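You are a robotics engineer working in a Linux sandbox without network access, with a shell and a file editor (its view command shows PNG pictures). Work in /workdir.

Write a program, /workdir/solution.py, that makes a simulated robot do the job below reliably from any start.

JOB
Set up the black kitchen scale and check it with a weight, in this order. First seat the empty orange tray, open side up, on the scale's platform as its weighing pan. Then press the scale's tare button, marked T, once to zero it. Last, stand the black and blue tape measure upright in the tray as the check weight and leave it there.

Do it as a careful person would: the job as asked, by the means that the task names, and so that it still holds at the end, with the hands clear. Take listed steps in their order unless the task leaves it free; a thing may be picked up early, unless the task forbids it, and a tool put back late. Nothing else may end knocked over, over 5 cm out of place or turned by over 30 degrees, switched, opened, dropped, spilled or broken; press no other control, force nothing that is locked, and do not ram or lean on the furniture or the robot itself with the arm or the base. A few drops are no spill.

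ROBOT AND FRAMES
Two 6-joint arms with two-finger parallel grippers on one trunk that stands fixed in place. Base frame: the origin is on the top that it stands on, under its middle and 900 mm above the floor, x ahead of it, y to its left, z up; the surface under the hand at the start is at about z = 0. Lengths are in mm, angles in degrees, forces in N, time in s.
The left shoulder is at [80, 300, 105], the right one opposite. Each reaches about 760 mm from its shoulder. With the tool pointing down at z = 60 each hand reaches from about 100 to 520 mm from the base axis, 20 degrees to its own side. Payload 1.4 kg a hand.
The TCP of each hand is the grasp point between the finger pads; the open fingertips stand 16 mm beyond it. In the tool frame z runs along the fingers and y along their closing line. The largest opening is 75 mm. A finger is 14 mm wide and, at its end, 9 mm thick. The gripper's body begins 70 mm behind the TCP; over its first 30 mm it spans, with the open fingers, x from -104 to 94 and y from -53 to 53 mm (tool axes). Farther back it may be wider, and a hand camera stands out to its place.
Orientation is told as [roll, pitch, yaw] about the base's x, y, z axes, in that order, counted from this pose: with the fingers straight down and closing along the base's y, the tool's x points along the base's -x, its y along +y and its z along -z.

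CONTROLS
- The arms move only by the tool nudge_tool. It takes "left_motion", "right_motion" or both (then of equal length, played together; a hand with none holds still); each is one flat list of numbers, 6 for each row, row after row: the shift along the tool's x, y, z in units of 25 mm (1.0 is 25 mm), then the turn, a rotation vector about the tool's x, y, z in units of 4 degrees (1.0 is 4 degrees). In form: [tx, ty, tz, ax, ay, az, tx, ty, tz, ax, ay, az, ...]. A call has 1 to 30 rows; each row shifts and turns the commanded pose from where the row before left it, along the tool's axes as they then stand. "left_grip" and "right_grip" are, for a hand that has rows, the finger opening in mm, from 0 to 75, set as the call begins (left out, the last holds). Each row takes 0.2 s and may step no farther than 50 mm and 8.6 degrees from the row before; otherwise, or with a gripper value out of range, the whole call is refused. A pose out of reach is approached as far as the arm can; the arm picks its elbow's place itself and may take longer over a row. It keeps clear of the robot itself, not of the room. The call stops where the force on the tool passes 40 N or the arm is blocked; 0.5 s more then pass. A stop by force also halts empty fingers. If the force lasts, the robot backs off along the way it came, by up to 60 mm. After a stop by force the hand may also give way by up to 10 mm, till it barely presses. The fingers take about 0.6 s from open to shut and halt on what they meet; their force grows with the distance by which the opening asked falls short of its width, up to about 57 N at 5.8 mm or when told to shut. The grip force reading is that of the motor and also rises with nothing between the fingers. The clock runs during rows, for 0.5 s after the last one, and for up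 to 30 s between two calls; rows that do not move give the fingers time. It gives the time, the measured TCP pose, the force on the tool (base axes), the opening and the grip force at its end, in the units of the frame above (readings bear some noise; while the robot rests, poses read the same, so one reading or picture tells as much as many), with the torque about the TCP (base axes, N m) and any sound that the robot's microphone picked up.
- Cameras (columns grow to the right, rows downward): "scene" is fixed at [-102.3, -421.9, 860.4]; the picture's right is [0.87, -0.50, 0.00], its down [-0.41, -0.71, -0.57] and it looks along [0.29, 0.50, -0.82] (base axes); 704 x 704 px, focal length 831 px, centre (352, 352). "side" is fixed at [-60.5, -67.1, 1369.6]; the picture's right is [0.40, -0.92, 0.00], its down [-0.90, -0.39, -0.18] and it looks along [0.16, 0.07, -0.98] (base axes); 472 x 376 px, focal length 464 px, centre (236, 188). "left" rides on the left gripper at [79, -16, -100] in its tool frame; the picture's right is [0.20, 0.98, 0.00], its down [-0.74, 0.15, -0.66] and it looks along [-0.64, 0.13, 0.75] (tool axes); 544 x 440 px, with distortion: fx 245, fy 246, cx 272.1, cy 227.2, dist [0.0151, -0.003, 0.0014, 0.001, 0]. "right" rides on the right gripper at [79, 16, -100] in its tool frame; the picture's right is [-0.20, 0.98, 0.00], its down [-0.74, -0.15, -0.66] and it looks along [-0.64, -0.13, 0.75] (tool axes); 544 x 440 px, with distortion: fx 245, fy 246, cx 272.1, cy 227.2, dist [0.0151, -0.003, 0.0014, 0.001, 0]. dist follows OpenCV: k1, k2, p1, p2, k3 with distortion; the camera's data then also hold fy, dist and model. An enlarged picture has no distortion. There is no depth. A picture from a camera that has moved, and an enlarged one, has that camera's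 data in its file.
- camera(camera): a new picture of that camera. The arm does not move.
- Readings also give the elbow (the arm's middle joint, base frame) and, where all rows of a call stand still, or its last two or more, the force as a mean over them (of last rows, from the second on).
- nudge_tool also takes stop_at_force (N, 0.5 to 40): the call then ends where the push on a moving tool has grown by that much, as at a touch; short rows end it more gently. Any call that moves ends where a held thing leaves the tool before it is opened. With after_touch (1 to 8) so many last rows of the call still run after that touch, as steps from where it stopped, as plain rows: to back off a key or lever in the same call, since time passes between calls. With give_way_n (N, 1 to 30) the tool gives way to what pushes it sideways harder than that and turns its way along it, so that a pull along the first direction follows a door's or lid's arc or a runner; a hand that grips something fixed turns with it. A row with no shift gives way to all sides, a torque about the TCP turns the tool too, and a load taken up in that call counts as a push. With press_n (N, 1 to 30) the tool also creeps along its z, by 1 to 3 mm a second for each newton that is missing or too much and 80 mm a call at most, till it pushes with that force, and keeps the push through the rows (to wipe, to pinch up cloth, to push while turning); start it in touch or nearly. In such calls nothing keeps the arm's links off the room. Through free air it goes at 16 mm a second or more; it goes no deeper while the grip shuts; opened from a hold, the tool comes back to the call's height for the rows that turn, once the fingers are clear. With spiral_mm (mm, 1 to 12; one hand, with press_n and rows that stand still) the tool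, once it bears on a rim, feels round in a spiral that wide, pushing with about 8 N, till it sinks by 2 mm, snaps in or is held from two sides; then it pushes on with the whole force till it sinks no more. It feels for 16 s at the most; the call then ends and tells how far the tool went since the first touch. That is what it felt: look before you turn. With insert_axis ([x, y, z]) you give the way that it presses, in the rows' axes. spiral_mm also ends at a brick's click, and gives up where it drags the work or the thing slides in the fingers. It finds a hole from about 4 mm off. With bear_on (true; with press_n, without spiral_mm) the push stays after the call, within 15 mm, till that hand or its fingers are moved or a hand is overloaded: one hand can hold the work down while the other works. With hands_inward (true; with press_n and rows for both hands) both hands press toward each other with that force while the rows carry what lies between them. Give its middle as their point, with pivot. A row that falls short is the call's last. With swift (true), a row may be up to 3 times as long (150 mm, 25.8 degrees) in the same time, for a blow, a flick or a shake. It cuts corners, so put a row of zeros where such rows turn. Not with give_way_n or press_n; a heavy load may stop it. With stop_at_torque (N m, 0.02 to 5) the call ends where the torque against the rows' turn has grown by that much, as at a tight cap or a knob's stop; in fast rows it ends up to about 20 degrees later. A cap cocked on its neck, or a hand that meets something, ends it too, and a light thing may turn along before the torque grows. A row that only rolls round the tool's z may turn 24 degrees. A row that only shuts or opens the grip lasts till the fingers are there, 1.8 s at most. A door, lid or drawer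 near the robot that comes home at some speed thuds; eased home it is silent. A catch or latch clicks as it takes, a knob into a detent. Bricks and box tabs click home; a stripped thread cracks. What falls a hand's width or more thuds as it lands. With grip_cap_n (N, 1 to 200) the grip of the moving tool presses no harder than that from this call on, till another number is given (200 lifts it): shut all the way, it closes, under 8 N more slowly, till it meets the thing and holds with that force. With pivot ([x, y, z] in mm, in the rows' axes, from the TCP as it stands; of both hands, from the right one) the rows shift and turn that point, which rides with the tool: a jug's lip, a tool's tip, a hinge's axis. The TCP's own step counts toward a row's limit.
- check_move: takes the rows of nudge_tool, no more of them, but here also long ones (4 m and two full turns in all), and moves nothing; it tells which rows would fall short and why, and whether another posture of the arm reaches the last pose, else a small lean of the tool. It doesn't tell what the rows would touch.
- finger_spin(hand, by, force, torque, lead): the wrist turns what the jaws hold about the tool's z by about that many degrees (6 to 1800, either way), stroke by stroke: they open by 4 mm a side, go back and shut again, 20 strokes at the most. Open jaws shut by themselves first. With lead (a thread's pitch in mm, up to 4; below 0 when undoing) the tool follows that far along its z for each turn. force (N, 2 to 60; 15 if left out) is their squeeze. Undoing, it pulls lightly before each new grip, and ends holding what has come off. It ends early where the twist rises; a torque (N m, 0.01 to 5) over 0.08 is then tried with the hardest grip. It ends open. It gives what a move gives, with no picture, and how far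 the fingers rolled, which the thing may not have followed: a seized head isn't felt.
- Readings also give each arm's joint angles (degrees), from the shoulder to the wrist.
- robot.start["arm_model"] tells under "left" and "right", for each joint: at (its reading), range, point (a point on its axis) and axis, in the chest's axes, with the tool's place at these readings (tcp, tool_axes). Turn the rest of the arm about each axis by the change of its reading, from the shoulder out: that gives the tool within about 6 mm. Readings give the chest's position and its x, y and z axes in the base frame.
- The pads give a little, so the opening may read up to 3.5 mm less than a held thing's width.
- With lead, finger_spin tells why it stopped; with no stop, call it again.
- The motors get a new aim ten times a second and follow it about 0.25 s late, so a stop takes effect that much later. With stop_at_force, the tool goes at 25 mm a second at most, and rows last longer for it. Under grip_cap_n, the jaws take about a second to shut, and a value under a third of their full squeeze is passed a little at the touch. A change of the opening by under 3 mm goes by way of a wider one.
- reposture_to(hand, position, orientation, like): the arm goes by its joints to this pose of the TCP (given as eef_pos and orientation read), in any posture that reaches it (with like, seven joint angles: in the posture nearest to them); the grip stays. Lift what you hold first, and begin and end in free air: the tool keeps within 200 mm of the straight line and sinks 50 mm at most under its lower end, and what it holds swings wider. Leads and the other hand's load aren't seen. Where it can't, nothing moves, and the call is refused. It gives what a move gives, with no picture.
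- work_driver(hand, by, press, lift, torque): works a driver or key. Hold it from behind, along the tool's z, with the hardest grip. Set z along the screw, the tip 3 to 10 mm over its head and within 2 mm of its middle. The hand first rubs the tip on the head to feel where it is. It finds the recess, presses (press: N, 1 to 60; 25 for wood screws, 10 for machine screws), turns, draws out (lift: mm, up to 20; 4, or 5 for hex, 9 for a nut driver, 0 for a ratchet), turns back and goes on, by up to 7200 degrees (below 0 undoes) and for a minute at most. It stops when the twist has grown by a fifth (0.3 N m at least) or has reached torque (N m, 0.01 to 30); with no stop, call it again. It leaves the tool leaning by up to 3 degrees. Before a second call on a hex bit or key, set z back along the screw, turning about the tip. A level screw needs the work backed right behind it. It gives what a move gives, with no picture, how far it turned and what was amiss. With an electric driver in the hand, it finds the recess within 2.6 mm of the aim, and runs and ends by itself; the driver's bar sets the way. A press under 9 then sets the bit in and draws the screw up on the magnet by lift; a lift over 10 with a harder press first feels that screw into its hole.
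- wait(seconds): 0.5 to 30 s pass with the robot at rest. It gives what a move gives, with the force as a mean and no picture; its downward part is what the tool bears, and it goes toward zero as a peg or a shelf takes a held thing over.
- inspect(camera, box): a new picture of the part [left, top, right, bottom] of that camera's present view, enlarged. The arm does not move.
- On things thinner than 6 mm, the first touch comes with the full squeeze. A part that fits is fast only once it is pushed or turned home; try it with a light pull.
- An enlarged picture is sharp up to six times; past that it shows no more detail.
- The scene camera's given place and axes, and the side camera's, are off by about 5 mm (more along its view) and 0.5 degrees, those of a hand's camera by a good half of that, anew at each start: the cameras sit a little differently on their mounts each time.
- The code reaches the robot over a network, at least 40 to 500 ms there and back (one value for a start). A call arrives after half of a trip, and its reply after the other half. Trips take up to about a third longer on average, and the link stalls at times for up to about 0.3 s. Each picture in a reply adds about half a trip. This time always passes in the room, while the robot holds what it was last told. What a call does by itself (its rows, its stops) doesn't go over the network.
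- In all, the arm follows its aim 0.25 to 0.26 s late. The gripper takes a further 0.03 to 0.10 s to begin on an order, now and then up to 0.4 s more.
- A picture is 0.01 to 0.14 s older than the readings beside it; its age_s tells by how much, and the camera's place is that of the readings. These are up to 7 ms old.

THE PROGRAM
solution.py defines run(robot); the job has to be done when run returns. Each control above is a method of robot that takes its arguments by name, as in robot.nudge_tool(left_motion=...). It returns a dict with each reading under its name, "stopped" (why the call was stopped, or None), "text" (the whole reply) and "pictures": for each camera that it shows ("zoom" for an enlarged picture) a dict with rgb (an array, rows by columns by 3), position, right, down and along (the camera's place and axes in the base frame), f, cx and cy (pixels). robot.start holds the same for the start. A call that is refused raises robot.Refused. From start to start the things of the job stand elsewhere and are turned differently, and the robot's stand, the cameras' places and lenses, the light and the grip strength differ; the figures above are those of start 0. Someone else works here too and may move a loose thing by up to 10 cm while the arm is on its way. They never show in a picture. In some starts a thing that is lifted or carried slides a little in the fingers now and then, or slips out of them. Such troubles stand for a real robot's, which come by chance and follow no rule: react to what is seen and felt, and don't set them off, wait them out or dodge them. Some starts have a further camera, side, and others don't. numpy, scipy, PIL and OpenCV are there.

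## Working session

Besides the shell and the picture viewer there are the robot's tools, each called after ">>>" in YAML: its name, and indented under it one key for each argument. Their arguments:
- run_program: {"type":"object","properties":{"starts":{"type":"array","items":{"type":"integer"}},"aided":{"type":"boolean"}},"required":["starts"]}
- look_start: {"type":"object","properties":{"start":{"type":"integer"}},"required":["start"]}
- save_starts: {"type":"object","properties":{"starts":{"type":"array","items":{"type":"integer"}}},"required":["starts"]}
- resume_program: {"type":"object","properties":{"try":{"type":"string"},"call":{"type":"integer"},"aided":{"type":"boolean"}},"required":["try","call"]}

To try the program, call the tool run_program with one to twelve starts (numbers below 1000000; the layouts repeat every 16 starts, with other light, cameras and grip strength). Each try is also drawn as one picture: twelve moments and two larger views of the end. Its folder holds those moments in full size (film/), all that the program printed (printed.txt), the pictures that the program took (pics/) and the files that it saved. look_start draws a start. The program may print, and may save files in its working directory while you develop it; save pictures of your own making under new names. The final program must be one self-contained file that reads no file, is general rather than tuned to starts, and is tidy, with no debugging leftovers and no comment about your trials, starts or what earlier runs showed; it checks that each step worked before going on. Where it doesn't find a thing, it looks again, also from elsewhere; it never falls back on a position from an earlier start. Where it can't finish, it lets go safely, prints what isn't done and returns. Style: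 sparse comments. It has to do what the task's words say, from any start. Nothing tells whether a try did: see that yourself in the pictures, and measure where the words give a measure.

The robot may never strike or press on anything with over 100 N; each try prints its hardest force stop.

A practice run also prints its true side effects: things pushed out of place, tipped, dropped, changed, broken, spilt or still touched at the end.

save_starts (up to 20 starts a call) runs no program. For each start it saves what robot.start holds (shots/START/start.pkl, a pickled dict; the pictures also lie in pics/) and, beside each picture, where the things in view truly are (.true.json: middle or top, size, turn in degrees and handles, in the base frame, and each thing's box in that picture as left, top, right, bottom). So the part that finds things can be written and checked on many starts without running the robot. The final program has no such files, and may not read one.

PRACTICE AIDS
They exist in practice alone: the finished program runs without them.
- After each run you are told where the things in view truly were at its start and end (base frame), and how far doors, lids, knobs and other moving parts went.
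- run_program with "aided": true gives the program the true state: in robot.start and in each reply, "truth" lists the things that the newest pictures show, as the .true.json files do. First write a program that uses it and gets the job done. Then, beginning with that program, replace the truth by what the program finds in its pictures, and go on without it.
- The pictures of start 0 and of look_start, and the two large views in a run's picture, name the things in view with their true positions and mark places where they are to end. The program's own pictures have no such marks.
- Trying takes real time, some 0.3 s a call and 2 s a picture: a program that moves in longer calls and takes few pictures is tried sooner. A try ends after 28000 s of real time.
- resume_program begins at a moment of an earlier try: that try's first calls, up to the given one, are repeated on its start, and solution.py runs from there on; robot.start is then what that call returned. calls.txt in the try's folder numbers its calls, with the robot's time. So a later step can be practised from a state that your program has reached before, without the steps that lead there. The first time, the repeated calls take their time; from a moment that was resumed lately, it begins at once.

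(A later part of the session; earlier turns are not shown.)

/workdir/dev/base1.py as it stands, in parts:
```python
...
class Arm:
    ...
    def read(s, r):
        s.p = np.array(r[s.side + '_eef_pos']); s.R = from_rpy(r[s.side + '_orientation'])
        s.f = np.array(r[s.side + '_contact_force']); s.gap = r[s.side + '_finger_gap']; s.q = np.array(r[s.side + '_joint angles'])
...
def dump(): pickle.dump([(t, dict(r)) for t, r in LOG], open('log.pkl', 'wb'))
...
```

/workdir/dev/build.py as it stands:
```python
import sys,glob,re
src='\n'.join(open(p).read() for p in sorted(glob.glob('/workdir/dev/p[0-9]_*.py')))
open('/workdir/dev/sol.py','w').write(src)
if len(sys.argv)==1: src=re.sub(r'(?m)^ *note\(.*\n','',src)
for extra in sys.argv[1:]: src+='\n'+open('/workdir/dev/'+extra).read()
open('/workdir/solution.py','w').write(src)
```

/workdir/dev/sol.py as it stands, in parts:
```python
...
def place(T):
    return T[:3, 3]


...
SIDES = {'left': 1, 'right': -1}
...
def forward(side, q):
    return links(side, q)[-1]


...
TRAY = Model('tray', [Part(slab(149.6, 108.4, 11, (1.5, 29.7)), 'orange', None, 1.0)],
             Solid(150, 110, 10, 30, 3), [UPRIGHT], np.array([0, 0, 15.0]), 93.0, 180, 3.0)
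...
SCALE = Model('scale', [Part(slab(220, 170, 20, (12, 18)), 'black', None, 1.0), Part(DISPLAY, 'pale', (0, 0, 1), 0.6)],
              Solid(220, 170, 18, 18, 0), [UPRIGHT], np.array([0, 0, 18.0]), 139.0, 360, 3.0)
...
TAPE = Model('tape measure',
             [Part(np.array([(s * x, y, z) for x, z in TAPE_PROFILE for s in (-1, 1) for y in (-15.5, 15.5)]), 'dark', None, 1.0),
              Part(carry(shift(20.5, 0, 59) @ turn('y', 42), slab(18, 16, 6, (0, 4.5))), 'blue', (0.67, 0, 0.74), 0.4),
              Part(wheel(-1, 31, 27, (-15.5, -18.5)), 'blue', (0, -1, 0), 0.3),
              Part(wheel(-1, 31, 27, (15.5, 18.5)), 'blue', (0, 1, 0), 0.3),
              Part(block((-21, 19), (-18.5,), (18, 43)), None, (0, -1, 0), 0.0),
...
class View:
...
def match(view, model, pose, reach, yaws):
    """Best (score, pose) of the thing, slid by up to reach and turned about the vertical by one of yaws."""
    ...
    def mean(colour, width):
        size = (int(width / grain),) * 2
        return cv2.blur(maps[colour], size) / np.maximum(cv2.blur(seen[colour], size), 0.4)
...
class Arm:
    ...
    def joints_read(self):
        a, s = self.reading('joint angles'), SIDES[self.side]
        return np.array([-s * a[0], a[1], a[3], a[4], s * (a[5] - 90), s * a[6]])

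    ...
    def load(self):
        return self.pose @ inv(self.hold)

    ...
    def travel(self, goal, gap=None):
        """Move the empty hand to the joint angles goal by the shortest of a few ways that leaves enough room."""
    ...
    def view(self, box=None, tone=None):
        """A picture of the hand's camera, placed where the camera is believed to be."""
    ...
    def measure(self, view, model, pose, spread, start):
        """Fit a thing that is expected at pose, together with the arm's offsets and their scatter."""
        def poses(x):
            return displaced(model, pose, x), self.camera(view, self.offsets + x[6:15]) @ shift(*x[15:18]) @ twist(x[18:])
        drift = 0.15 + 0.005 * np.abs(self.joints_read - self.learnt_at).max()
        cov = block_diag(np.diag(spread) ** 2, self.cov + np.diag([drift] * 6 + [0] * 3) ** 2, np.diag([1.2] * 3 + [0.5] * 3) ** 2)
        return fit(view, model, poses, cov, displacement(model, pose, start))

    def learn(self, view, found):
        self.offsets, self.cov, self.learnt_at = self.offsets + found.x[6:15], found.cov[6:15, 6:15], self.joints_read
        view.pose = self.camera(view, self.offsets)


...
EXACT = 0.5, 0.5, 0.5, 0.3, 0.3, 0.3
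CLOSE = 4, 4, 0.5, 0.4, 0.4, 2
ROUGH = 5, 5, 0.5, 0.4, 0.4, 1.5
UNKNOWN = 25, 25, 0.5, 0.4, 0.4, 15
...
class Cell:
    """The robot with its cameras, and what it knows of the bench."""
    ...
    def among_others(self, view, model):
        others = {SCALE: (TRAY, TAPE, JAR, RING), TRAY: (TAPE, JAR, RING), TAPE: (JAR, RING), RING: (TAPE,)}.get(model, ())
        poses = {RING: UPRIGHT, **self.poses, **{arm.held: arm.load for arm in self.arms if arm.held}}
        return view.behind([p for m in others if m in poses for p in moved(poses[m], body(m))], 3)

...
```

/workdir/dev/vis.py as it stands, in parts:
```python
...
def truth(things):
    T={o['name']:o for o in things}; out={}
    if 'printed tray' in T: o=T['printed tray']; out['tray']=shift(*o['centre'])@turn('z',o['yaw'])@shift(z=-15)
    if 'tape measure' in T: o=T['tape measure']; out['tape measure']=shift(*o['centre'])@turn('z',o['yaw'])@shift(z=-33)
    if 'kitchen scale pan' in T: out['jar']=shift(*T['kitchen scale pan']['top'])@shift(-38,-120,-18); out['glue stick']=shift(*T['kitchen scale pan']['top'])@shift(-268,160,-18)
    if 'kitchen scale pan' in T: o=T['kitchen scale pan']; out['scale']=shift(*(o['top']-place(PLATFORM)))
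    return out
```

View /workdir/tmp/a.png

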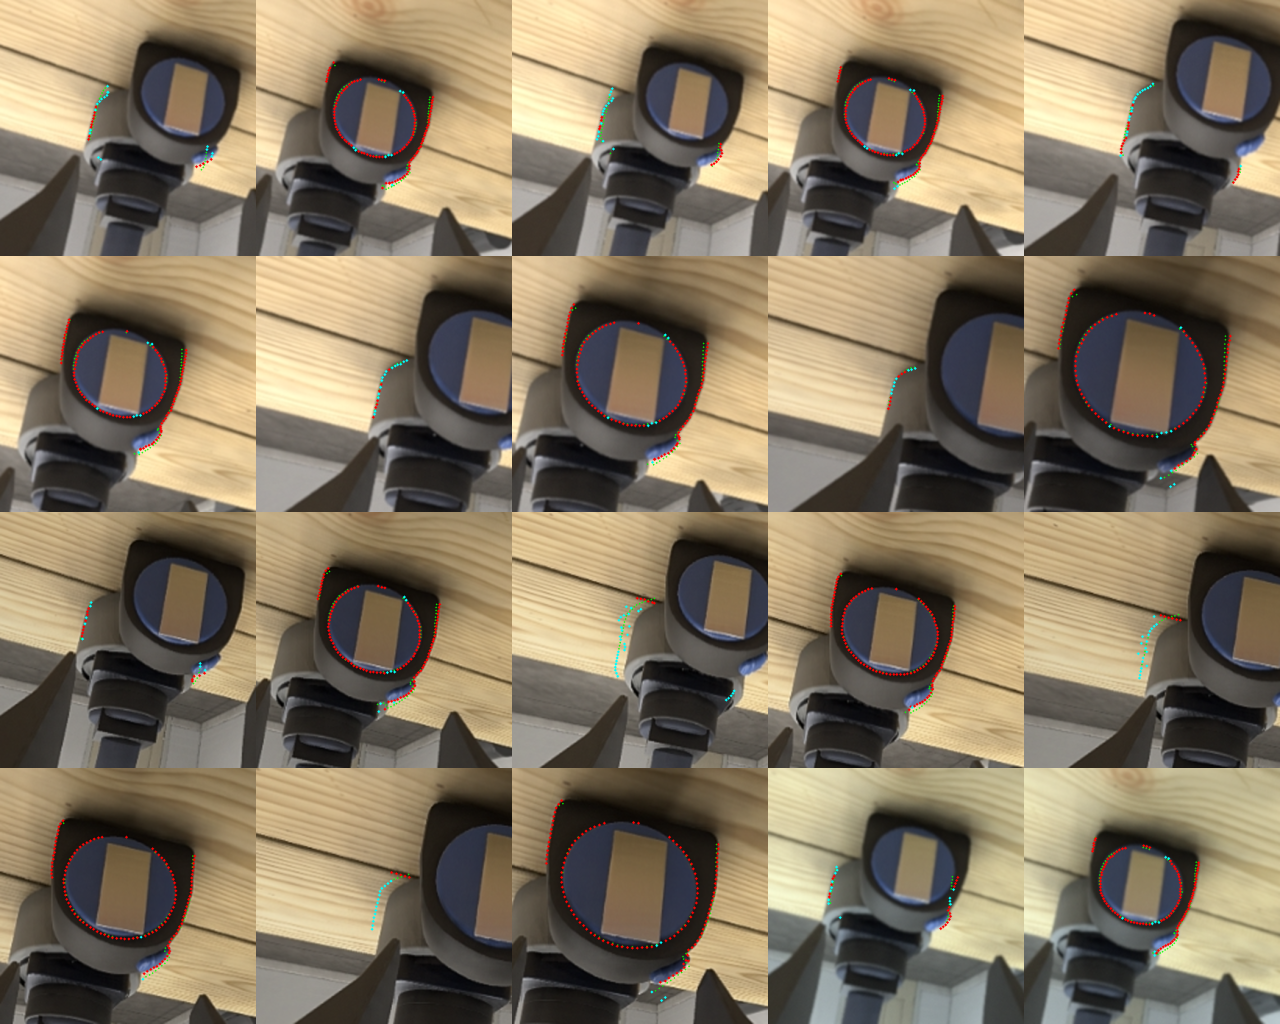

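```bash
cd /workdir/dev && cat > t_off.py <<'EOF'
import sol,sys,io,contextlib,os
from vis import *
import t_y
t_y.show=lambda *a:None
from multiprocessing import Pool
sol.ROUGH=t_y.ROUGH=(1.5,1.5,.5,.4,.4,1)
def one(run):
    out=[]; L=pickle.load(open(f'/workdir/runs/{run}/log.pkl','rb')); N=open(f'/workdir/runs/{run}/notes.txt').read().split('\n')
    class R:
        start=L[0][2]; Refused=Exception
        def camera(s,**k): return L[R.i][2]
    c=Cell(R()); M={m.name[:4]:m for m in (SCALE,TRAY,TAPE)}; sol.note=lambda *a:None
    for i,(n,k,r) in enumerate(L):
        R.i=i
        if 'time_s' in r and 'left_joint angles' in r: c.readings=r
        ms=[M[l.split()[3][:4]] for l in N if l.startswith(f'[{i+1}] hand') and l.split()[3][:4] in M]
        if n=='camera' and k['camera'] in SIDES and ms:
            tr=truth(r['truth']['things'] if isinstance(r['truth'],dict) else r['truth']); arm=c.arms[k['camera']=='right']; m=ms[0]
            if m.name not in tr: continue
            c.poses={x:tr[x.name] for x in (SCALE,TRAY,TAPE) if x.name in tr}
            v=arm.view(); close=c.among_others(v,m); before=place(arm.pose); dq=np.abs(arm.joints_read-arm.learnt_at).max()
            f=max((arm.measure(close,m,tr[m.name],(1,1,.5,.4,.4,1),s) for s in (tr[m.name],match(close,m,tr[m.name],60,[0])[1])),key=strength)
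            if f.support>.7:
                arm.learn(v,f); out.append((run,i+1,arm.side,m.name[:4],arm.joints_read.copy(),arm.offsets.copy(),place(arm.pose)-before,place(arm.pose)-place(forward(arm.side,arm.joints_read)),dq,f.surprise))
    return out
if __name__=='__main__':
    runs=[os.path.basename(d) for p in sys.argv[1:] for d in sorted(glob.glob(f'/workdir/runs/{p}*'))]
    with Pool(2) as p: R=p.map(one,runs)
    pickle.dump(R,open('../tmp/off.pkl','wb'))
    for o in R[:3]:
        print(o[0][0])
        for x in o:
            if x[8]>25: print(' ',x[1],x[2][0],x[3],np.round(x[4]).astype(int),x[5][:6],'corr',np.round(x[6]).astype(int),'tot',np.round(x[7]).astype(int),f'{x[9]:.0f}')
    A=[x for o in R for x in o]
    for lo,hi in ((0,10),(10,25),(25,60),(60,400)):
        a=np.array([x[6] for x in A if lo<=x[8]<hi]); print(lo,hi,len(a),'rms',np.sqrt((a**2).mean(0)),'max',abs(a).max(0))
EOF
python3 - <<'EOF'
def sub(path,a,b):
    s=open(path).read(); assert s.count(a)==1,(path,a,s.count(a)); open(path,'w').write(s.replace(a,b))
sub('p3_motion.py','''        drift = 0.15 + 0.005 * np.abs(self.joints_read - self.learnt_at).max()
        cov = block_diag(np.diag(spread) ** 2, self.cov + np.diag([drift] * 6 + [0] * 3) ** 2,''','''        travel = np.abs(self.joints_read - self.learnt_at)
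        drift = np.r_[0.15 + 0.015 * travel + 0.006 * travel.max(), 0, 0, 0]
        cov = block_diag(np.diag(spread) ** 2, self.cov + np.diag(drift) ** 2,''')
sub('p4_cell.py','CLOSE = 4, 4,','CLOSE = 2.5, 2.5,')
sub('p4_cell.py','ROUGH = 5, 5,','ROUGH = 3.5, 3.5,')
EOF
python3 build.py hook.py; python3 t_off.py 015_start75 015_start57 014_start46 011 014_start37 014_start41
```

```text
015_start75
  15 l tray [-48  -5 108  66   8  45] [ 3.2  2.3  0.2  1.8 -0.5 -1.6] corr [ 4  8 -4] tot [  4  16 -11] 7
  26 l scal [-30  32  68  72  -7 -60] [ 1.9  1.8 -0.7  2.8 -1.2 -0.5] corr [ -9 -12   8] tot [ -3  14 -10] 4
  36 l scal [-27  29  61  76   5  26] [ 1.9  2.  -1.1  2.9 -1.1 -0.5] corr [ 1 -1  0] tot [-2 13 -9] 0
  38 l scal [-43  16  93  52  22  55] [ 2.8  3.  -2.   3.4 -1.2 -1.5] corr [ 5  5 -2] tot [  5  18 -13] 4
  46 l scal [-28  27  64  74   5  27] [ 2.4  3.1 -2.9  4.3 -1.4 -1.2] corr [-3 -2  3] tot [ 0 15 -9] 1
  51 l tape [ -70   12   94   79  -32 -108] [ 3.7  3.3 -0.8  5.1  0.   0.4] corr [  5  16 -10] tot [ 13  21 -12] 5
  74 l scal [-27  27  64  74   6  25] [ 2.5  3.1 -2.6  4.3 -1.2 -0.7] corr [  6 -17  12] tot [  0  17 -10] 5
015_start57
  12 l scal [-40  35  58  72  13  38] [-1.3 -0.2 -0.  -0.6  2.5 -0.3] corr [ 0 -4  3] tot [ 0 -4  3] 2
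  14 l tray [-64   9  97  67  16  64] [-1.8 -0.   0.1 -0.8  2.6  0.2] corr [-2 -2 -1] tot [-1 -4  0] 1
  26 l scal [-33  48  43  80 -20 -54] [-1.2 -0.5 -0.  -0.6  2.4 -0.5] corr [3 4 5] tot [ 1 -4  3] 1
  36 l scal [-39  34  60  72  10  39] [-1.  -0.1 -0.1 -0.6  2.3 -0.5] corr [ 1  1 -3] tot [ 2 -2  2] 0
  51 r tape [ 74  20  80  81   0 -74] [ 1.4  1.   0.3 -2.4  0.2 -1.4] corr [-7 12 -8] tot [-7 12 -8] 3
  68 r tape [63 22 67 82 -2 -1] [ 1.2  0.   0.1 -2.1 -0.2 -1.5] corr [ 1 -3  8] tot [-3 11  0] 3
  73 l tape [-59 -18 123  50  11  26] [-1.5  1.  -0.1 -1.3  2.4 -0.5] corr [ 0 -4 -4] tot [ 3 -5 -1] 2
  84 l tray [-33  42  53  57   6  17] [-1.2 -0.   0.1 -1.   2.4 -0.5] corr [-1  3  8] tot [ 1 -5  1] 1
014_start46
  19 l scal [-42  30  62  76  10  41] [-1.6 -0.8  0.1 -0.7  0.2  0.9] corr [ -6 -10   5] tot [ -6 -10   5] 4
  21 l tray [-65  10  96  72  10  66] [-2.2 -0.6  0.3 -1.3 -0.   1.8] corr [-3 -4 -2] tot [-10 -10   2] 4
  43 l scal [-42  32  62  77  10  40] [-1.5 -0.9  0.5 -1.2  0.2  1.5] corr [4 6 1] tot [ -5 -10   4] 2
  58 r tape [133 -43 134  70 -30 -55] [-1.   0.3  1.4 -0.1 -0.  -0.5] corr [ 5 -2 -8] tot [ 5 -2 -8] 1
  71 r tray [39 31 69 43  5  7] [-0.1 -0.6  1.2 -0.   0.  -0.9] corr [-5  6  6] tot [-4 -3 -3] 0
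  78 r scal [ 46  39  48  82 -10 -44] [-0.4 -0.7  0.9  0.1  0.1 -0.7] corr [ 2 -2  2] tot [ 0 -4  1] 1
0 10 27 rms [0.7 0.8 0.8] max [2.6 2.2 3.1]
10 25 40 rms [1.1 2.4 2.1] max [ 2.9 12.  10.5]
25 60 49 rms [2.4 4.  3. ] max [ 6.  14.   9.1]
60 400 51 rms [4.5 7.1 7.2] max [11.2 23.8 14.7]
```

```bash
cd /workdir/dev; wc -l p*.py hook.py build.py; cat build.py hook.py
```

```text
  208 p1_geom.py
  357 p2_vision.py
  255 p3_motion.py
  164 p4_cell.py
  166 p5_plan.py
  240 p6_job.py
   48 hook.py
    6 build.py
 1444 total
import sys,glob,re
src='\n'.join(open(p).read() for p in sorted(glob.glob('/workdir/dev/p[0-9]_*.py')))
open('/workdir/dev/sol.py','w').write(src)
if len(sys.argv)==1: src=re.sub(r'(?m)^ *note\(.*\n','',src)
for extra in sys.argv[1:]: src+='\n'+open('/workdir/dev/'+extra).read()
open('/workdir/solution.py','w').write(src)

import pickle, traceback, time as _time
_LOG, _TXT = [], []
np.set_printoptions(precision=1, suppress=True, linewidth=220)
_STATE = {'truth': {}, 't': 0.0}
def _fmt(a):
    if isinstance(a, Model): return a.name
    if isinstance(a, Fit):
        t = _STATE['truth'].get(_STATE.get('m')); e = ''
        return f'sup {a.support:.2f} len {a.length:.0f}/{a.marks:.0f} at {place(a.pose)} yaw {heading(a.pose):.1f} lean {lean(a.pose):.1f}'
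    if isinstance(a, Plan): return f'hold {place(a.hold.pose)} yaw {heading(a.hold.pose @ DOWN):.0f} tilt {np.degrees(np.arcsin(-a.hold.pose[2, 0])):.0f} gap {a.hold.gap} seat {place(a.seat.pose)} {heading(a.seat.pose):.0f} {lean(a.seat.pose):.0f}'
    if isinstance(a, (float, np.floating)): return f'{a:.2f}'
    return str(a)
def note(*args):
    line = f'[{len(_LOG)}] ' + ' '.join(_fmt(a) for a in args if not isinstance(a, View) and a is not None)
    _TXT.append(line)
    if isinstance(args[-1], View):
        v, m, f = args[-1], args[2], args[4]
        im = v.rgb[:, :, ::-1].copy()
        cs, _ = cv2.findContours((v.depth < 1e4).astype(np.uint8), cv2.RETR_LIST, cv2.CHAIN_APPROX_NONE); cv2.drawContours(im, cs, -1, (255, 0, 255), 1)
        if f is not None:
            for p in m.parts:
                uv, _ = v.project(carry(f.pose, p.points), getattr(f, 'camera', None))
                cv2.polylines(im, [np.round((uv[hull(uv)] - .5) * 8).astype(np.int32)], True, (0, 255, 0), 1, cv2.LINE_AA, 3)
        cv2.imwrite(f'fit_{len(_LOG):03d}_{len(_TXT):03d}_{args[0]}_{m.name[:4]}.jpg', im)
class _Robot:
    def __init__(s, robot):
        s._r, s.start, s.Refused = robot, robot.start, robot.Refused
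        _LOG.append(('start', {}, dict(robot.start)))
    def __getattr__(s, name):
        def f(**k):
            r = getattr(s._r, name)(**k)
            _LOG.append((name, k, dict(r)))
            extra = [f'{a}: {b}' for a, b in r.items() if any(w in a for w in ('reach', 'sound', 'hear', 'short'))]
            if r.get('stopped') or extra: _TXT.append(f'[{len(_LOG)}] ! {r.get("stopped")} {extra}')
            if 'truth' in r and r.get('pictures'):
                th = r['truth']['things'] if isinstance(r['truth'], dict) else r['truth']
                _TXT.append(f'[{len(_LOG)}]    true ' + ' '.join(f"{o['name'][-7:]} {o.get('centre', o.get('top'))} {o.get('yaw')} {o.get('tilt', '')}" for o in th if o['name'] in ('printed tray', 'tape measure', 'kitchen scale pan')).replace('.0', ''))
            return r
        return f
_run = run
def run(robot):
    try:
        _run(_Robot(robot))
    except Exception:
        _TXT.append(traceback.format_exc()); print(traceback.format_exc()[-600:])
    finally:
        pickle.dump(_LOG, open('log.pkl', 'wb')); open('notes.txt', 'w').write('\n'.join(_TXT) + '\n')
```

```bash
cd /workdir/dev; cat p1_geom.py p3_motion.py
```

```text
"""Seat the tray on the kitchen scale, tare it, and stand the tape measure in the tray.

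Lengths are in mm and angles in degrees; a pose is a 4x4 matrix in the base frame.
"""
import copy
import itertools
import math
from collections import namedtuple
from contextlib import suppress

import cv2
import numpy as np
from scipy import ndimage
from scipy.linalg import block_diag
from scipy.spatial.distance import cdist
from scipy.spatial.transform import Rotation

# ---------------------------------------------------------------- geometry


def turn(axis, angle):
    i, j = {'x': (1, 2), 'y': (2, 0), 'z': (0, 1)}[axis]
    c, s = math.cos(math.radians(angle)), math.sin(math.radians(angle))
    T = np.eye(4)
    T[i, i], T[i, j], T[j, i], T[j, j] = c, -s, s, c
    return T


def shift(x=0.0, y=0.0, z=0.0):
    T = np.eye(4)
    T[:3, 3] = x, y, z
    return T


def twist(rotvec):
    T = np.eye(4)
    T[:3, :3] = cv2.Rodrigues(np.radians(np.asarray(rotvec, float)))[0]
    return T


def inv(T):
    out = np.eye(4)
    out[:3, :3] = T[:3, :3].T
    out[:3, 3] = -T[:3, :3].T @ T[:3, 3]
    return out


def carry(T, points):
    return np.asarray(points, float) @ T[:3, :3].T + T[:3, 3]


def place(T):
    return T[:3, 3]


def heading(T):
    return math.degrees(math.atan2(T[1, 0], T[0, 0]))


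def lean(T):
    return math.degrees(math.acos(np.clip(T[2, 2], -1, 1)))


def rotvec(A, B):
    return Rotation.from_matrix(A[:3, :3].T @ B[:3, :3]).as_rotvec(degrees=True)


def apart(A, B):
    return np.linalg.norm(place(A) - place(B)), np.linalg.norm(rotvec(A, B))


def blend(A, B, s):
    T = A @ twist(rotvec(A, B) * s)
    T[:3, 3] = place(A) + (place(B) - place(A)) * s
    return T


def block(xs, ys, zs):
    return np.array(list(itertools.product(xs, ys, zs)), float)


def slab(length, width, radius, zs):
    """Corner points of a rounded rectangle at the heights zs."""
    return np.array([(sx * (length / 2 - radius + radius * math.cos(a)), sy * (width / 2 - radius + radius * math.sin(a)), z)
                     for sx in (-1, 1) for sy in (-1, 1) for a in np.linspace(0, math.pi / 2, 6) for z in zs])


def wheel(x, z, radius, ys):
    return np.array([(x + radius * math.cos(a), y, z + radius * math.sin(a))
                     for a in np.arange(0, 2 * math.pi, math.pi / 12) for y in ys])


def strut(a, b, spacing=14.0):
    return np.linspace(a, b, 2 + int(math.dist(a, b) / spacing))


# ---------------------------------------------------------------- the robot

DOWN = np.diag([-1.0, 1.0, -1.0, 1.0])
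SIDES = {'left': 1, 'right': -1}
UPPER_ARM, FOREARM, WRIST = 264.0, (245.0, 0.0, 60.0), 74.0
TOOL = shift(44.0, 0.0, 166.3)
JOINT_LOW = np.array([-148.0, -88.0, 2.0, -88.0, -88.0, -118.0])
JOINT_HIGH = np.array([148.0, 118.0, 175.0, 88.0, 88.0, 118.0])
FINGERTIP = 16.0


def pointing(yaw, tilt):
    """Tool turned by yaw, its fingers swung forward by tilt from straight down."""
    return turn('z', yaw) @ turn('y', -tilt) @ DOWN


def foot(side):
    return np.array([60.0, 300.0 * SIDES[side], 0.0])


def links(side, q):
    """Frames of the shoulder, elbow, wrist pitch joint, wrist centre and tool."""
    shoulder = shift(*foot(side)) @ turn('z', q[0]) @ shift(20, 0, 105) @ turn('y', q[1])
    elbow = shoulder @ shift(z=UPPER_ARM) @ turn('y', q[2] - 90)
    pitch = elbow @ shift(*FOREARM) @ turn('y', q[3] - 90)
    wrist = pitch @ shift(z=-WRIST)
    return shoulder, elbow, pitch, wrist, wrist @ turn('x', q[4]) @ turn('z', q[5]) @ DOWN @ TOOL


def forward(side, q):
    return links(side, q)[-1]


def inverse(side, T, stretch=508.0):
    """Joint angles for a tool pose, or None if the wrist would be farther out than stretch."""
    x, y, z = place(T @ inv(TOOL)) - foot(side)
    azimuth = math.degrees(math.atan2(y, x))
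    R = turn('z', -azimuth) @ T @ DOWN
    pitch = math.atan2(R[0, 2], R[2, 2])
    r, h = math.hypot(x, y) - 20 + WRIST * math.sin(pitch), z - 105 + WRIST * math.cos(pitch)
    d, fore = math.hypot(r, h), math.hypot(*FOREARM)
    if not 60 < d < stretch:
        return None
    lift = math.atan2(r, h) - math.acos((UPPER_ARM ** 2 + d * d - fore ** 2) / (2 * UPPER_ARM * d))
    bend = math.pi + math.atan2(FOREARM[2], FOREARM[0]) - math.acos((UPPER_ARM ** 2 + fore ** 2 - d * d) / (2 * UPPER_ARM * fore))
    rest = lift, bend, pitch + math.pi - lift - bend, -math.asin(np.clip(R[1, 2], -1, 1)), math.atan2(R[1, 0], R[1, 1])
    return np.array([azimuth, *np.degrees(rest)])


# A piece is the convex hull of its points, grown by its radius.
Piece = namedtuple('Piece', 'points radius')


def finger_pieces(gap):
    pieces = []
    for s in (-1, 1):
        inner, tip, root = s * gap / 2, s * (gap / 2 + 6), s * (gap / 2 + 24)
        edges = [((7, tip, 16), (7, root, -62)), ((-7, tip, 16), (-55, root, -52)),
                 ((7, inner, 16), (7, inner, -62)), ((-7, inner, 16), (-52, inner, -40))]
        pieces.append(Piece(np.vstack([strut(a, b) for a, b in edges]), 0.0))
    return pieces


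def palm_pieces(side, gap):
    s = -SIDES[side]
    return [Piece(block((-104, -78, -52), (s * (gap / 2 - 20), s * (gap / 2 + 24)), (-54, -72)), 0.0),
            Piece(block((-96, -72, -48, -24, 2), (-50, -25, 0, 25, 50), (-70, -95)), 0.0),
            Piece(strut((-44, 0, -115), (-44, 0, -180)), 31.0)]


def camera_pieces(side):
    y = -16 * SIDES[side]
    return [Piece(np.array([[82.0, y, -103.0]]), 19.0), Piece(strut((70, y, -108), (0, y, -128)), 8.0)]


def link_pieces(side, q):
    shoulder, elbow, pitch, wrist, _ = links(side, q)
    return [Piece(strut(foot(side) + (0, 0, 30), place(shoulder), 30), 46.0),
            Piece(strut(place(shoulder), place(elbow), 30), 40.0),
            Piece(carry(elbow, strut((0, 0, 0), (40, 0, 55), 30)), 50.0),
            Piece(carry(elbow, strut((40, 0, 60), FOREARM, 30)), 38.0),
            Piece(np.vstack([strut(place(pitch), place(wrist), 30), carry(wrist, strut((30, 0, 0), (70, 0, 0), 30))]), 40.0)]


def moved(T, pieces):
    return [Piece(carry(T, p.points), p.radius) for p in pieces]


def spheres(pieces):
    return np.vstack([p.points for p in pieces]), np.concatenate([np.full(len(p.points), p.radius) for p in pieces])


# A solid is an upright box with rounded edges; with a wall it is a hollow one.
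Solid = namedtuple('Solid', 'length width radius height wall')


def distance(solid, pose, points):
    x, y, z = carry(inv(pose), points).T
    a, b = np.abs(x) - solid.length / 2 + solid.radius, np.abs(y) - solid.width / 2 + solid.radius
    level = np.hypot(np.maximum(a, 0), np.maximum(b, 0)) + np.minimum(np.maximum(a, b), 0) - solid.radius
    if solid.wall:
        level = np.abs(level + solid.wall / 2) - solid.wall / 2
    upright = np.abs(z - solid.height / 2) - solid.height / 2
    return np.hypot(np.maximum(level, 0), np.maximum(upright, 0)) + np.minimum(np.maximum(level, upright), 0)


def post(radius, height):
    return Solid(2 * radius, 2 * radius, radius, height, 0)


MAST_FOOT = [post(51, 40), post(44, 56), post(34, 96)]
MAST_POLE = [Piece(strut((3, 0, 95), (-140, 0, 510), 20), 21.0), Piece(strut((-140, 0, 510), (-150, 0, 620), 20), 24.0)]

# ---------------------------------------------------------------- the arms

class Setback(Exception):
    """A step went wrong; the job looks again and goes on from what it finds."""


TUCKED = (-12.0, 95.0, 85.0)
CLUTTER = 42.0
ROOMY = 25.0
GUARD = 7.0
MAST_SOLIDS = [(solid, UPRIGHT) for solid in MAST_FOOT]
OPEN = 75.0
LEAST_GAP = {TRAY: 1.0, TAPE: 20.0}


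class Room:
    """What one arm has to keep clear of."""

    def __init__(self, arm, poses, without=None):
        self.side, self.offsets = arm.side, arm.offsets[:6]
        self.solids = MAST_SOLIDS + [(m.solid, pose) for m, pose in poses.items() if m is not without]
        self.balls = spheres(MAST_POLE + arm.other.pieces(arm.other.parking))
        stops = [place(poses[m])[:2] for m in (TAPE, TRAY, SCALE) if m in poses] + [place(p)[:2] for p in arm.cell.vacated.values()]
        self.track = np.vstack([strut(a, b, 30) for a in stops for b in stops]) if stops else np.zeros((1, 2))

    def margin(self, pieces, solids):
        points, radii = spheres(pieces)
        nearest = (cdist(points, self.balls[0]) - self.balls[1]).min(1)
        for solid, pose in solids:
            nearest = np.minimum(nearest, distance(solid, pose, points))
        return (nearest - radii).min()

    def headroom(self, pieces):
        """Margin over clutter, which is taken to be low near the things of the job and taller away from them."""
        points, radii = spheres(pieces)
        away = cdist(points[:, :2], self.track).min(1) + radii / 2
        return (points[:, 2] - radii - CLUTTER - np.clip(1.3 * (away - 120), 0, 100)).min()

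    def clearance(self, q, gap, working=False, load=()):
        """Least margin round the arm; working fingers may go down among the clutter."""
        tool, arm = forward(self.side, q), link_pieces(self.side, q)
        tips, back = finger_pieces(gap), palm_pieces(self.side, gap) + camera_pieces(self.side)
        fingers, body = moved(tool, tips + list(load)), moved(tool, back)
        (hand, thick), (own, wide) = spheres(fingers + body), spheres(arm[:2])
        if hand[:, 2].min() < 3:
            return -math.inf
        # The robot stops the hand short of the mast by its own readings; that is a hindrance, but no collision.
        guarded = 3 * np.logaddexp(0, (self.margin(moved(forward(self.side, q - self.offsets), tips + back), MAST_SOLIDS) - GUARD) / 3)
        return min(self.margin(fingers + body + arm[1:], self.solids), self.headroom(body if working else body + fingers) + 10,
                   (cdist(hand, own) - wide - thick[:, None]).min(), guarded)


class Arm:
    """One arm. Its readings are off by joint offsets, which are learnt from what its camera sees."""

    def __init__(self, cell, side):
        self.cell, self.side = cell, side
        self.offsets = np.zeros(9)
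        self.cov = np.diag([1.0, 1, 1, 2, 3, 3, 2, 2, 2]) ** 2
        self.learnt_at = self.joints_read
        self.held, self.hold = None, None
        self.parking = self.tucked(55.0 * SIDES[side])

    @property
    def other(self):
        return next(arm for arm in self.cell.arms if arm is not self)

    def reading(self, name):
        return self.cell.readings[f'{self.side}_{name}']

    @property
    def gap(self):
        return self.reading('finger_gap')

    @property
    def joints_read(self):
        a, s = self.reading('joint angles'), SIDES[self.side]
        return np.array([-s * a[0], a[1], a[3], a[4], s * (a[5] - 90), s * a[6]])

    @property
    def joints(self):
        return self.joints_read + self.offsets[:6]

    @property
    def pose(self):
        return forward(self.side, self.joints)

    @property
    def load(self):
        return self.pose @ inv(self.hold)

    def pieces(self, q):
        hand = finger_pieces(self.gap) + palm_pieces(self.side, self.gap) + camera_pieces(self.side)
        return moved(forward(self.side, q), hand) + link_pieces(self.side, q)

    def slack(self, q):
        """How near any joint comes to its limit."""
        return min((q - self.offsets[:6] - JOINT_LOW).min(), (JOINT_HIGH + self.offsets[:6] - q).min())

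    def solve(self, T, spare=0.0):
        """Joint angles for a pose, or None if any comes within spare of its limit."""
        q = inverse(self.side, T, 511 - 2.5 * spare)
        return q if q is not None and self.slack(q) > spare else None

    def swing(self, stops):
        """A path that runs evenly through the joints from stop to stop."""
        path = []
        for a, b in zip(stops, stops[1:]):
            poses = [forward(self.side, q) for q in np.linspace(a, b, 7)]
            steps = 6 * max(max(d / 40, t / 7.5) for d, t in map(apart, poses, poses[1:]))
            path += list(np.linspace(a, b, 2 + int(steps))[1:])
        return path

    def glide(self, start, end, step, via=(), spare=0.0):
        """A path along straight lines that turns the tool the way round that its wrist allows, or None."""
        a, b = inverse(self.side, start, 516), self.solve(end, spare)
        if a is None or b is None:
            return None
        yaw = (b - a)[[0, 5]].sum()
        rest = turn('z', -yaw) @ end
        corners = np.array([place(start), *via, place(end)])
        along = np.r_[0, np.cumsum(np.linalg.norm(np.diff(corners, axis=0), axis=1) + 1e-6)]
        path = []
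        for s in np.linspace(0, 1, 2 + int(max(along[-1] / step, max(abs(yaw), apart(start, end)[1]) * 4 / step)))[1:]:
            T = turn('z', s * yaw) @ blend(start, rest, s)
            T[:3, 3] = [np.interp(s * along[-1], along, c) for c in corners.T]
            path.append(self.solve(T, min(spare - 1, 2)))
        return None if any(q is None for q in path) else path

    def rows(self, path):
        if path is None:
            raise Setback(f'the {self.side} hand cannot get there')
        poses = [forward(self.side, q) for q in [self.joints_read] + [q - self.offsets[:6] for q in path]]
        rows = []
        for a, b in zip(poses, poses[1:]):
            d, t = apart(a, b)
            stops = [blend(a, b, s) for s in np.linspace(0, 1, 2 + int(max(d / 48, t / 8.3)))]
            rows += [np.r_[place(inv(p) @ n) / 25, rotvec(p, n) / 4] for p, n in zip(stops, stops[1:])]
        return rows

    def nudge(self, rows, gap=None, **options):
        if gap is not None:
            options[f'{self.side}_grip'] = float(gap)
        stopped = self.cell.call('nudge_tool', **{f'{self.side}_motion': [float(v) for v in np.ravel(rows)]}, **options)['stopped']
        if self.held and self.gap < LEAST_GAP[self.held]:
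            raise Setback(f'the {self.held.name} slipped out of the fingers')
        return stopped

    def follow(self, path, gap=None, chunk=12, **options):
        if path is None:
            raise Setback(f'the {self.side} hand cannot get there')
        for part in np.array_split(np.array(path), math.ceil(len(path) / chunk)):
            stopped = self.nudge(self.rows(part)[:30], gap, **options)
            gap = None
            if stopped:
                raise Setback(f'the {self.side} arm was stopped: {stopped}')
        if apart(self.pose, forward(self.side, path[-1]))[0] > 30:
            raise Setback(f'the {self.side} hand fell short')

    def go(self, T, step=20.0, gap=None, **options):
        self.follow(self.glide(self.pose, T, step), gap, **options)

    def settle(self, T, within=2.0):
        for _ in range(2):
            if max(apart(self.pose, T)) > within:
                self.go(T, 10)

    def upward(self, height):
        """The row that moves the tool straight up."""
        return np.r_[self.pose[2, :3] * height / 25, 0, 0, 0]

    def lower(self, T):
        """Go down in short steps to a pose, or until something bears the tool."""
        free = self.reading('contact_force')[2]
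        for _ in range(20):
            height, force = place(self.pose)[2] - place(T)[2], self.reading('contact_force')[2]
            if height < 1.5 or force > max(free + 3, 0.5):
                break
            free = min(free, force)
            self.nudge(self.rows(self.glide(self.pose, shift(z=max(height - 5, 0)) @ T, 10))[:27] + [np.zeros(6)] * 3)

    def withdraw(self):
        """Back off along the fingers, leaning the hand if the wrist needs it."""
        ends = (self.pose @ shift(z=-back) @ turn('y', -tilt) for back in (50, 35, 20) for tilt in (0, 6, 12))
        self.follow(next(filter(None, (self.glide(self.pose, end, 12) for end in ends)), None))

    def grip(self, gap):
        self.nudge(np.zeros((4, 6)), gap)

    @staticmethod
    def tucked(azimuth, roll=0.0):
        return np.array([azimuth, *TUCKED, 0.0, roll])

    def way_out(self, room, q, gap):
        """Small steps of the joints from q toward more room."""
        steps, trail = np.array([(*s, 0, 0) for s in itertools.product((-2, 0, 2), (-2, 0, 2), (-3, 0, 3), (-3, 0, 3))]), [q]
        while room.clearance(trail[-1], gap) < ROOMY and len(trail) < 12:
            trail.append(max(trail[-1] + steps, key=lambda p: room.clearance(p, gap) + 5 * min(self.slack(p) - 2, 0)))
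        return trail

    def travel(self, goal, gap=None):
        """Move the empty hand to the joint angles goal by the shortest of a few ways that leaves enough room."""
        if goal is None:
            raise Setback(f'the {self.side} hand cannot get there')
        if goal is not self.parking:
            self.other.park()
        room, wide = Room(self, self.cell.poses), max(self.gap, gap or 0)
        out, back = self.way_out(room, self.joints, wide), self.way_out(room, goal, wide)[::-1]
        a, b = out[-1], back[0]
        middle = (a + b) / 2
        ends, high = (self.tucked(a[0], a[5]), self.tucked(b[0], b[5])), self.tucked(middle[0], middle[5])
        ways = [[], [(middle + high) / 2], [high], [(a + ends[0]) / 2, (b + ends[1]) / 2], ends,
                [ends[0], self.tucked(a[0]), self.tucked(b[0]), ends[1]]]
        paths = [self.swing([a, *way, b]) for way in ways]
        enough = min(ROOMY + 10, room.clearance(a, wide) - 2, room.clearance(b, wide) - 2)
        margins = [min(enough, *(room.clearance(q, wide) for q in path)) for path in paths]
        if max(margins) < min(enough, 5):
            raise Setback(f'no free way for the {self.side} arm')
        self.follow(out[1:] + paths[int(np.argmax(margins))] + back[1:], gap)

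    def park(self):
        """Get out of the way; tells whether that took a move."""
        away = np.abs(self.joints - self.parking).max() > 12
        if away:
            self.travel(self.parking)
        return away

    def view(self, box=None, tone=None):
        """A picture of the hand's camera, placed where the camera is believed to be."""
        if box is None:
            picture = self.cell.call('camera', camera=self.side)['pictures'][self.side]
        else:
            picture = self.cell.call('inspect', camera=self.side, box=box)['pictures']['zoom']
        view = View(picture, tone)
        view.mount = inv(forward(self.side, self.joints_read)) @ view.pose
        view.pose = self.camera(view, self.offsets)
        own = self.pieces(self.joints)
        return view.behind(own[:4], 4).behind(own[7:9] + self.other.pieces(self.other.joints) + MAST_POLE, 8)

    def camera(self, view, offsets):
        return forward(self.side, self.joints_read + offsets[:6]) @ shift(*offsets[6:]) @ view.mount

    def measure(self, view, model, pose, spread, start):
        """Fit a thing that is expected at pose, together with the arm's offsets and their scatter."""
        def poses(x):
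            return displaced(model, pose, x), self.camera(view, self.offsets + x[6:15]) @ shift(*x[15:18]) @ twist(x[18:])
        travel = np.abs(self.joints_read - self.learnt_at)
        drift = np.r_[0.15 + 0.015 * travel + 0.006 * travel.max(), 0, 0, 0]
        cov = block_diag(np.diag(spread) ** 2, self.cov + np.diag(drift) ** 2, np.diag([1.2] * 3 + [0.5] * 3) ** 2)
        return fit(view, model, poses, cov, displacement(model, pose, start))

    def learn(self, view, found):
        self.offsets, self.cov, self.learnt_at = self.offsets + found.x[6:15], found.cov[6:15, 6:15], self.joints_read
        view.pose = self.camera(view, self.offsets)
```

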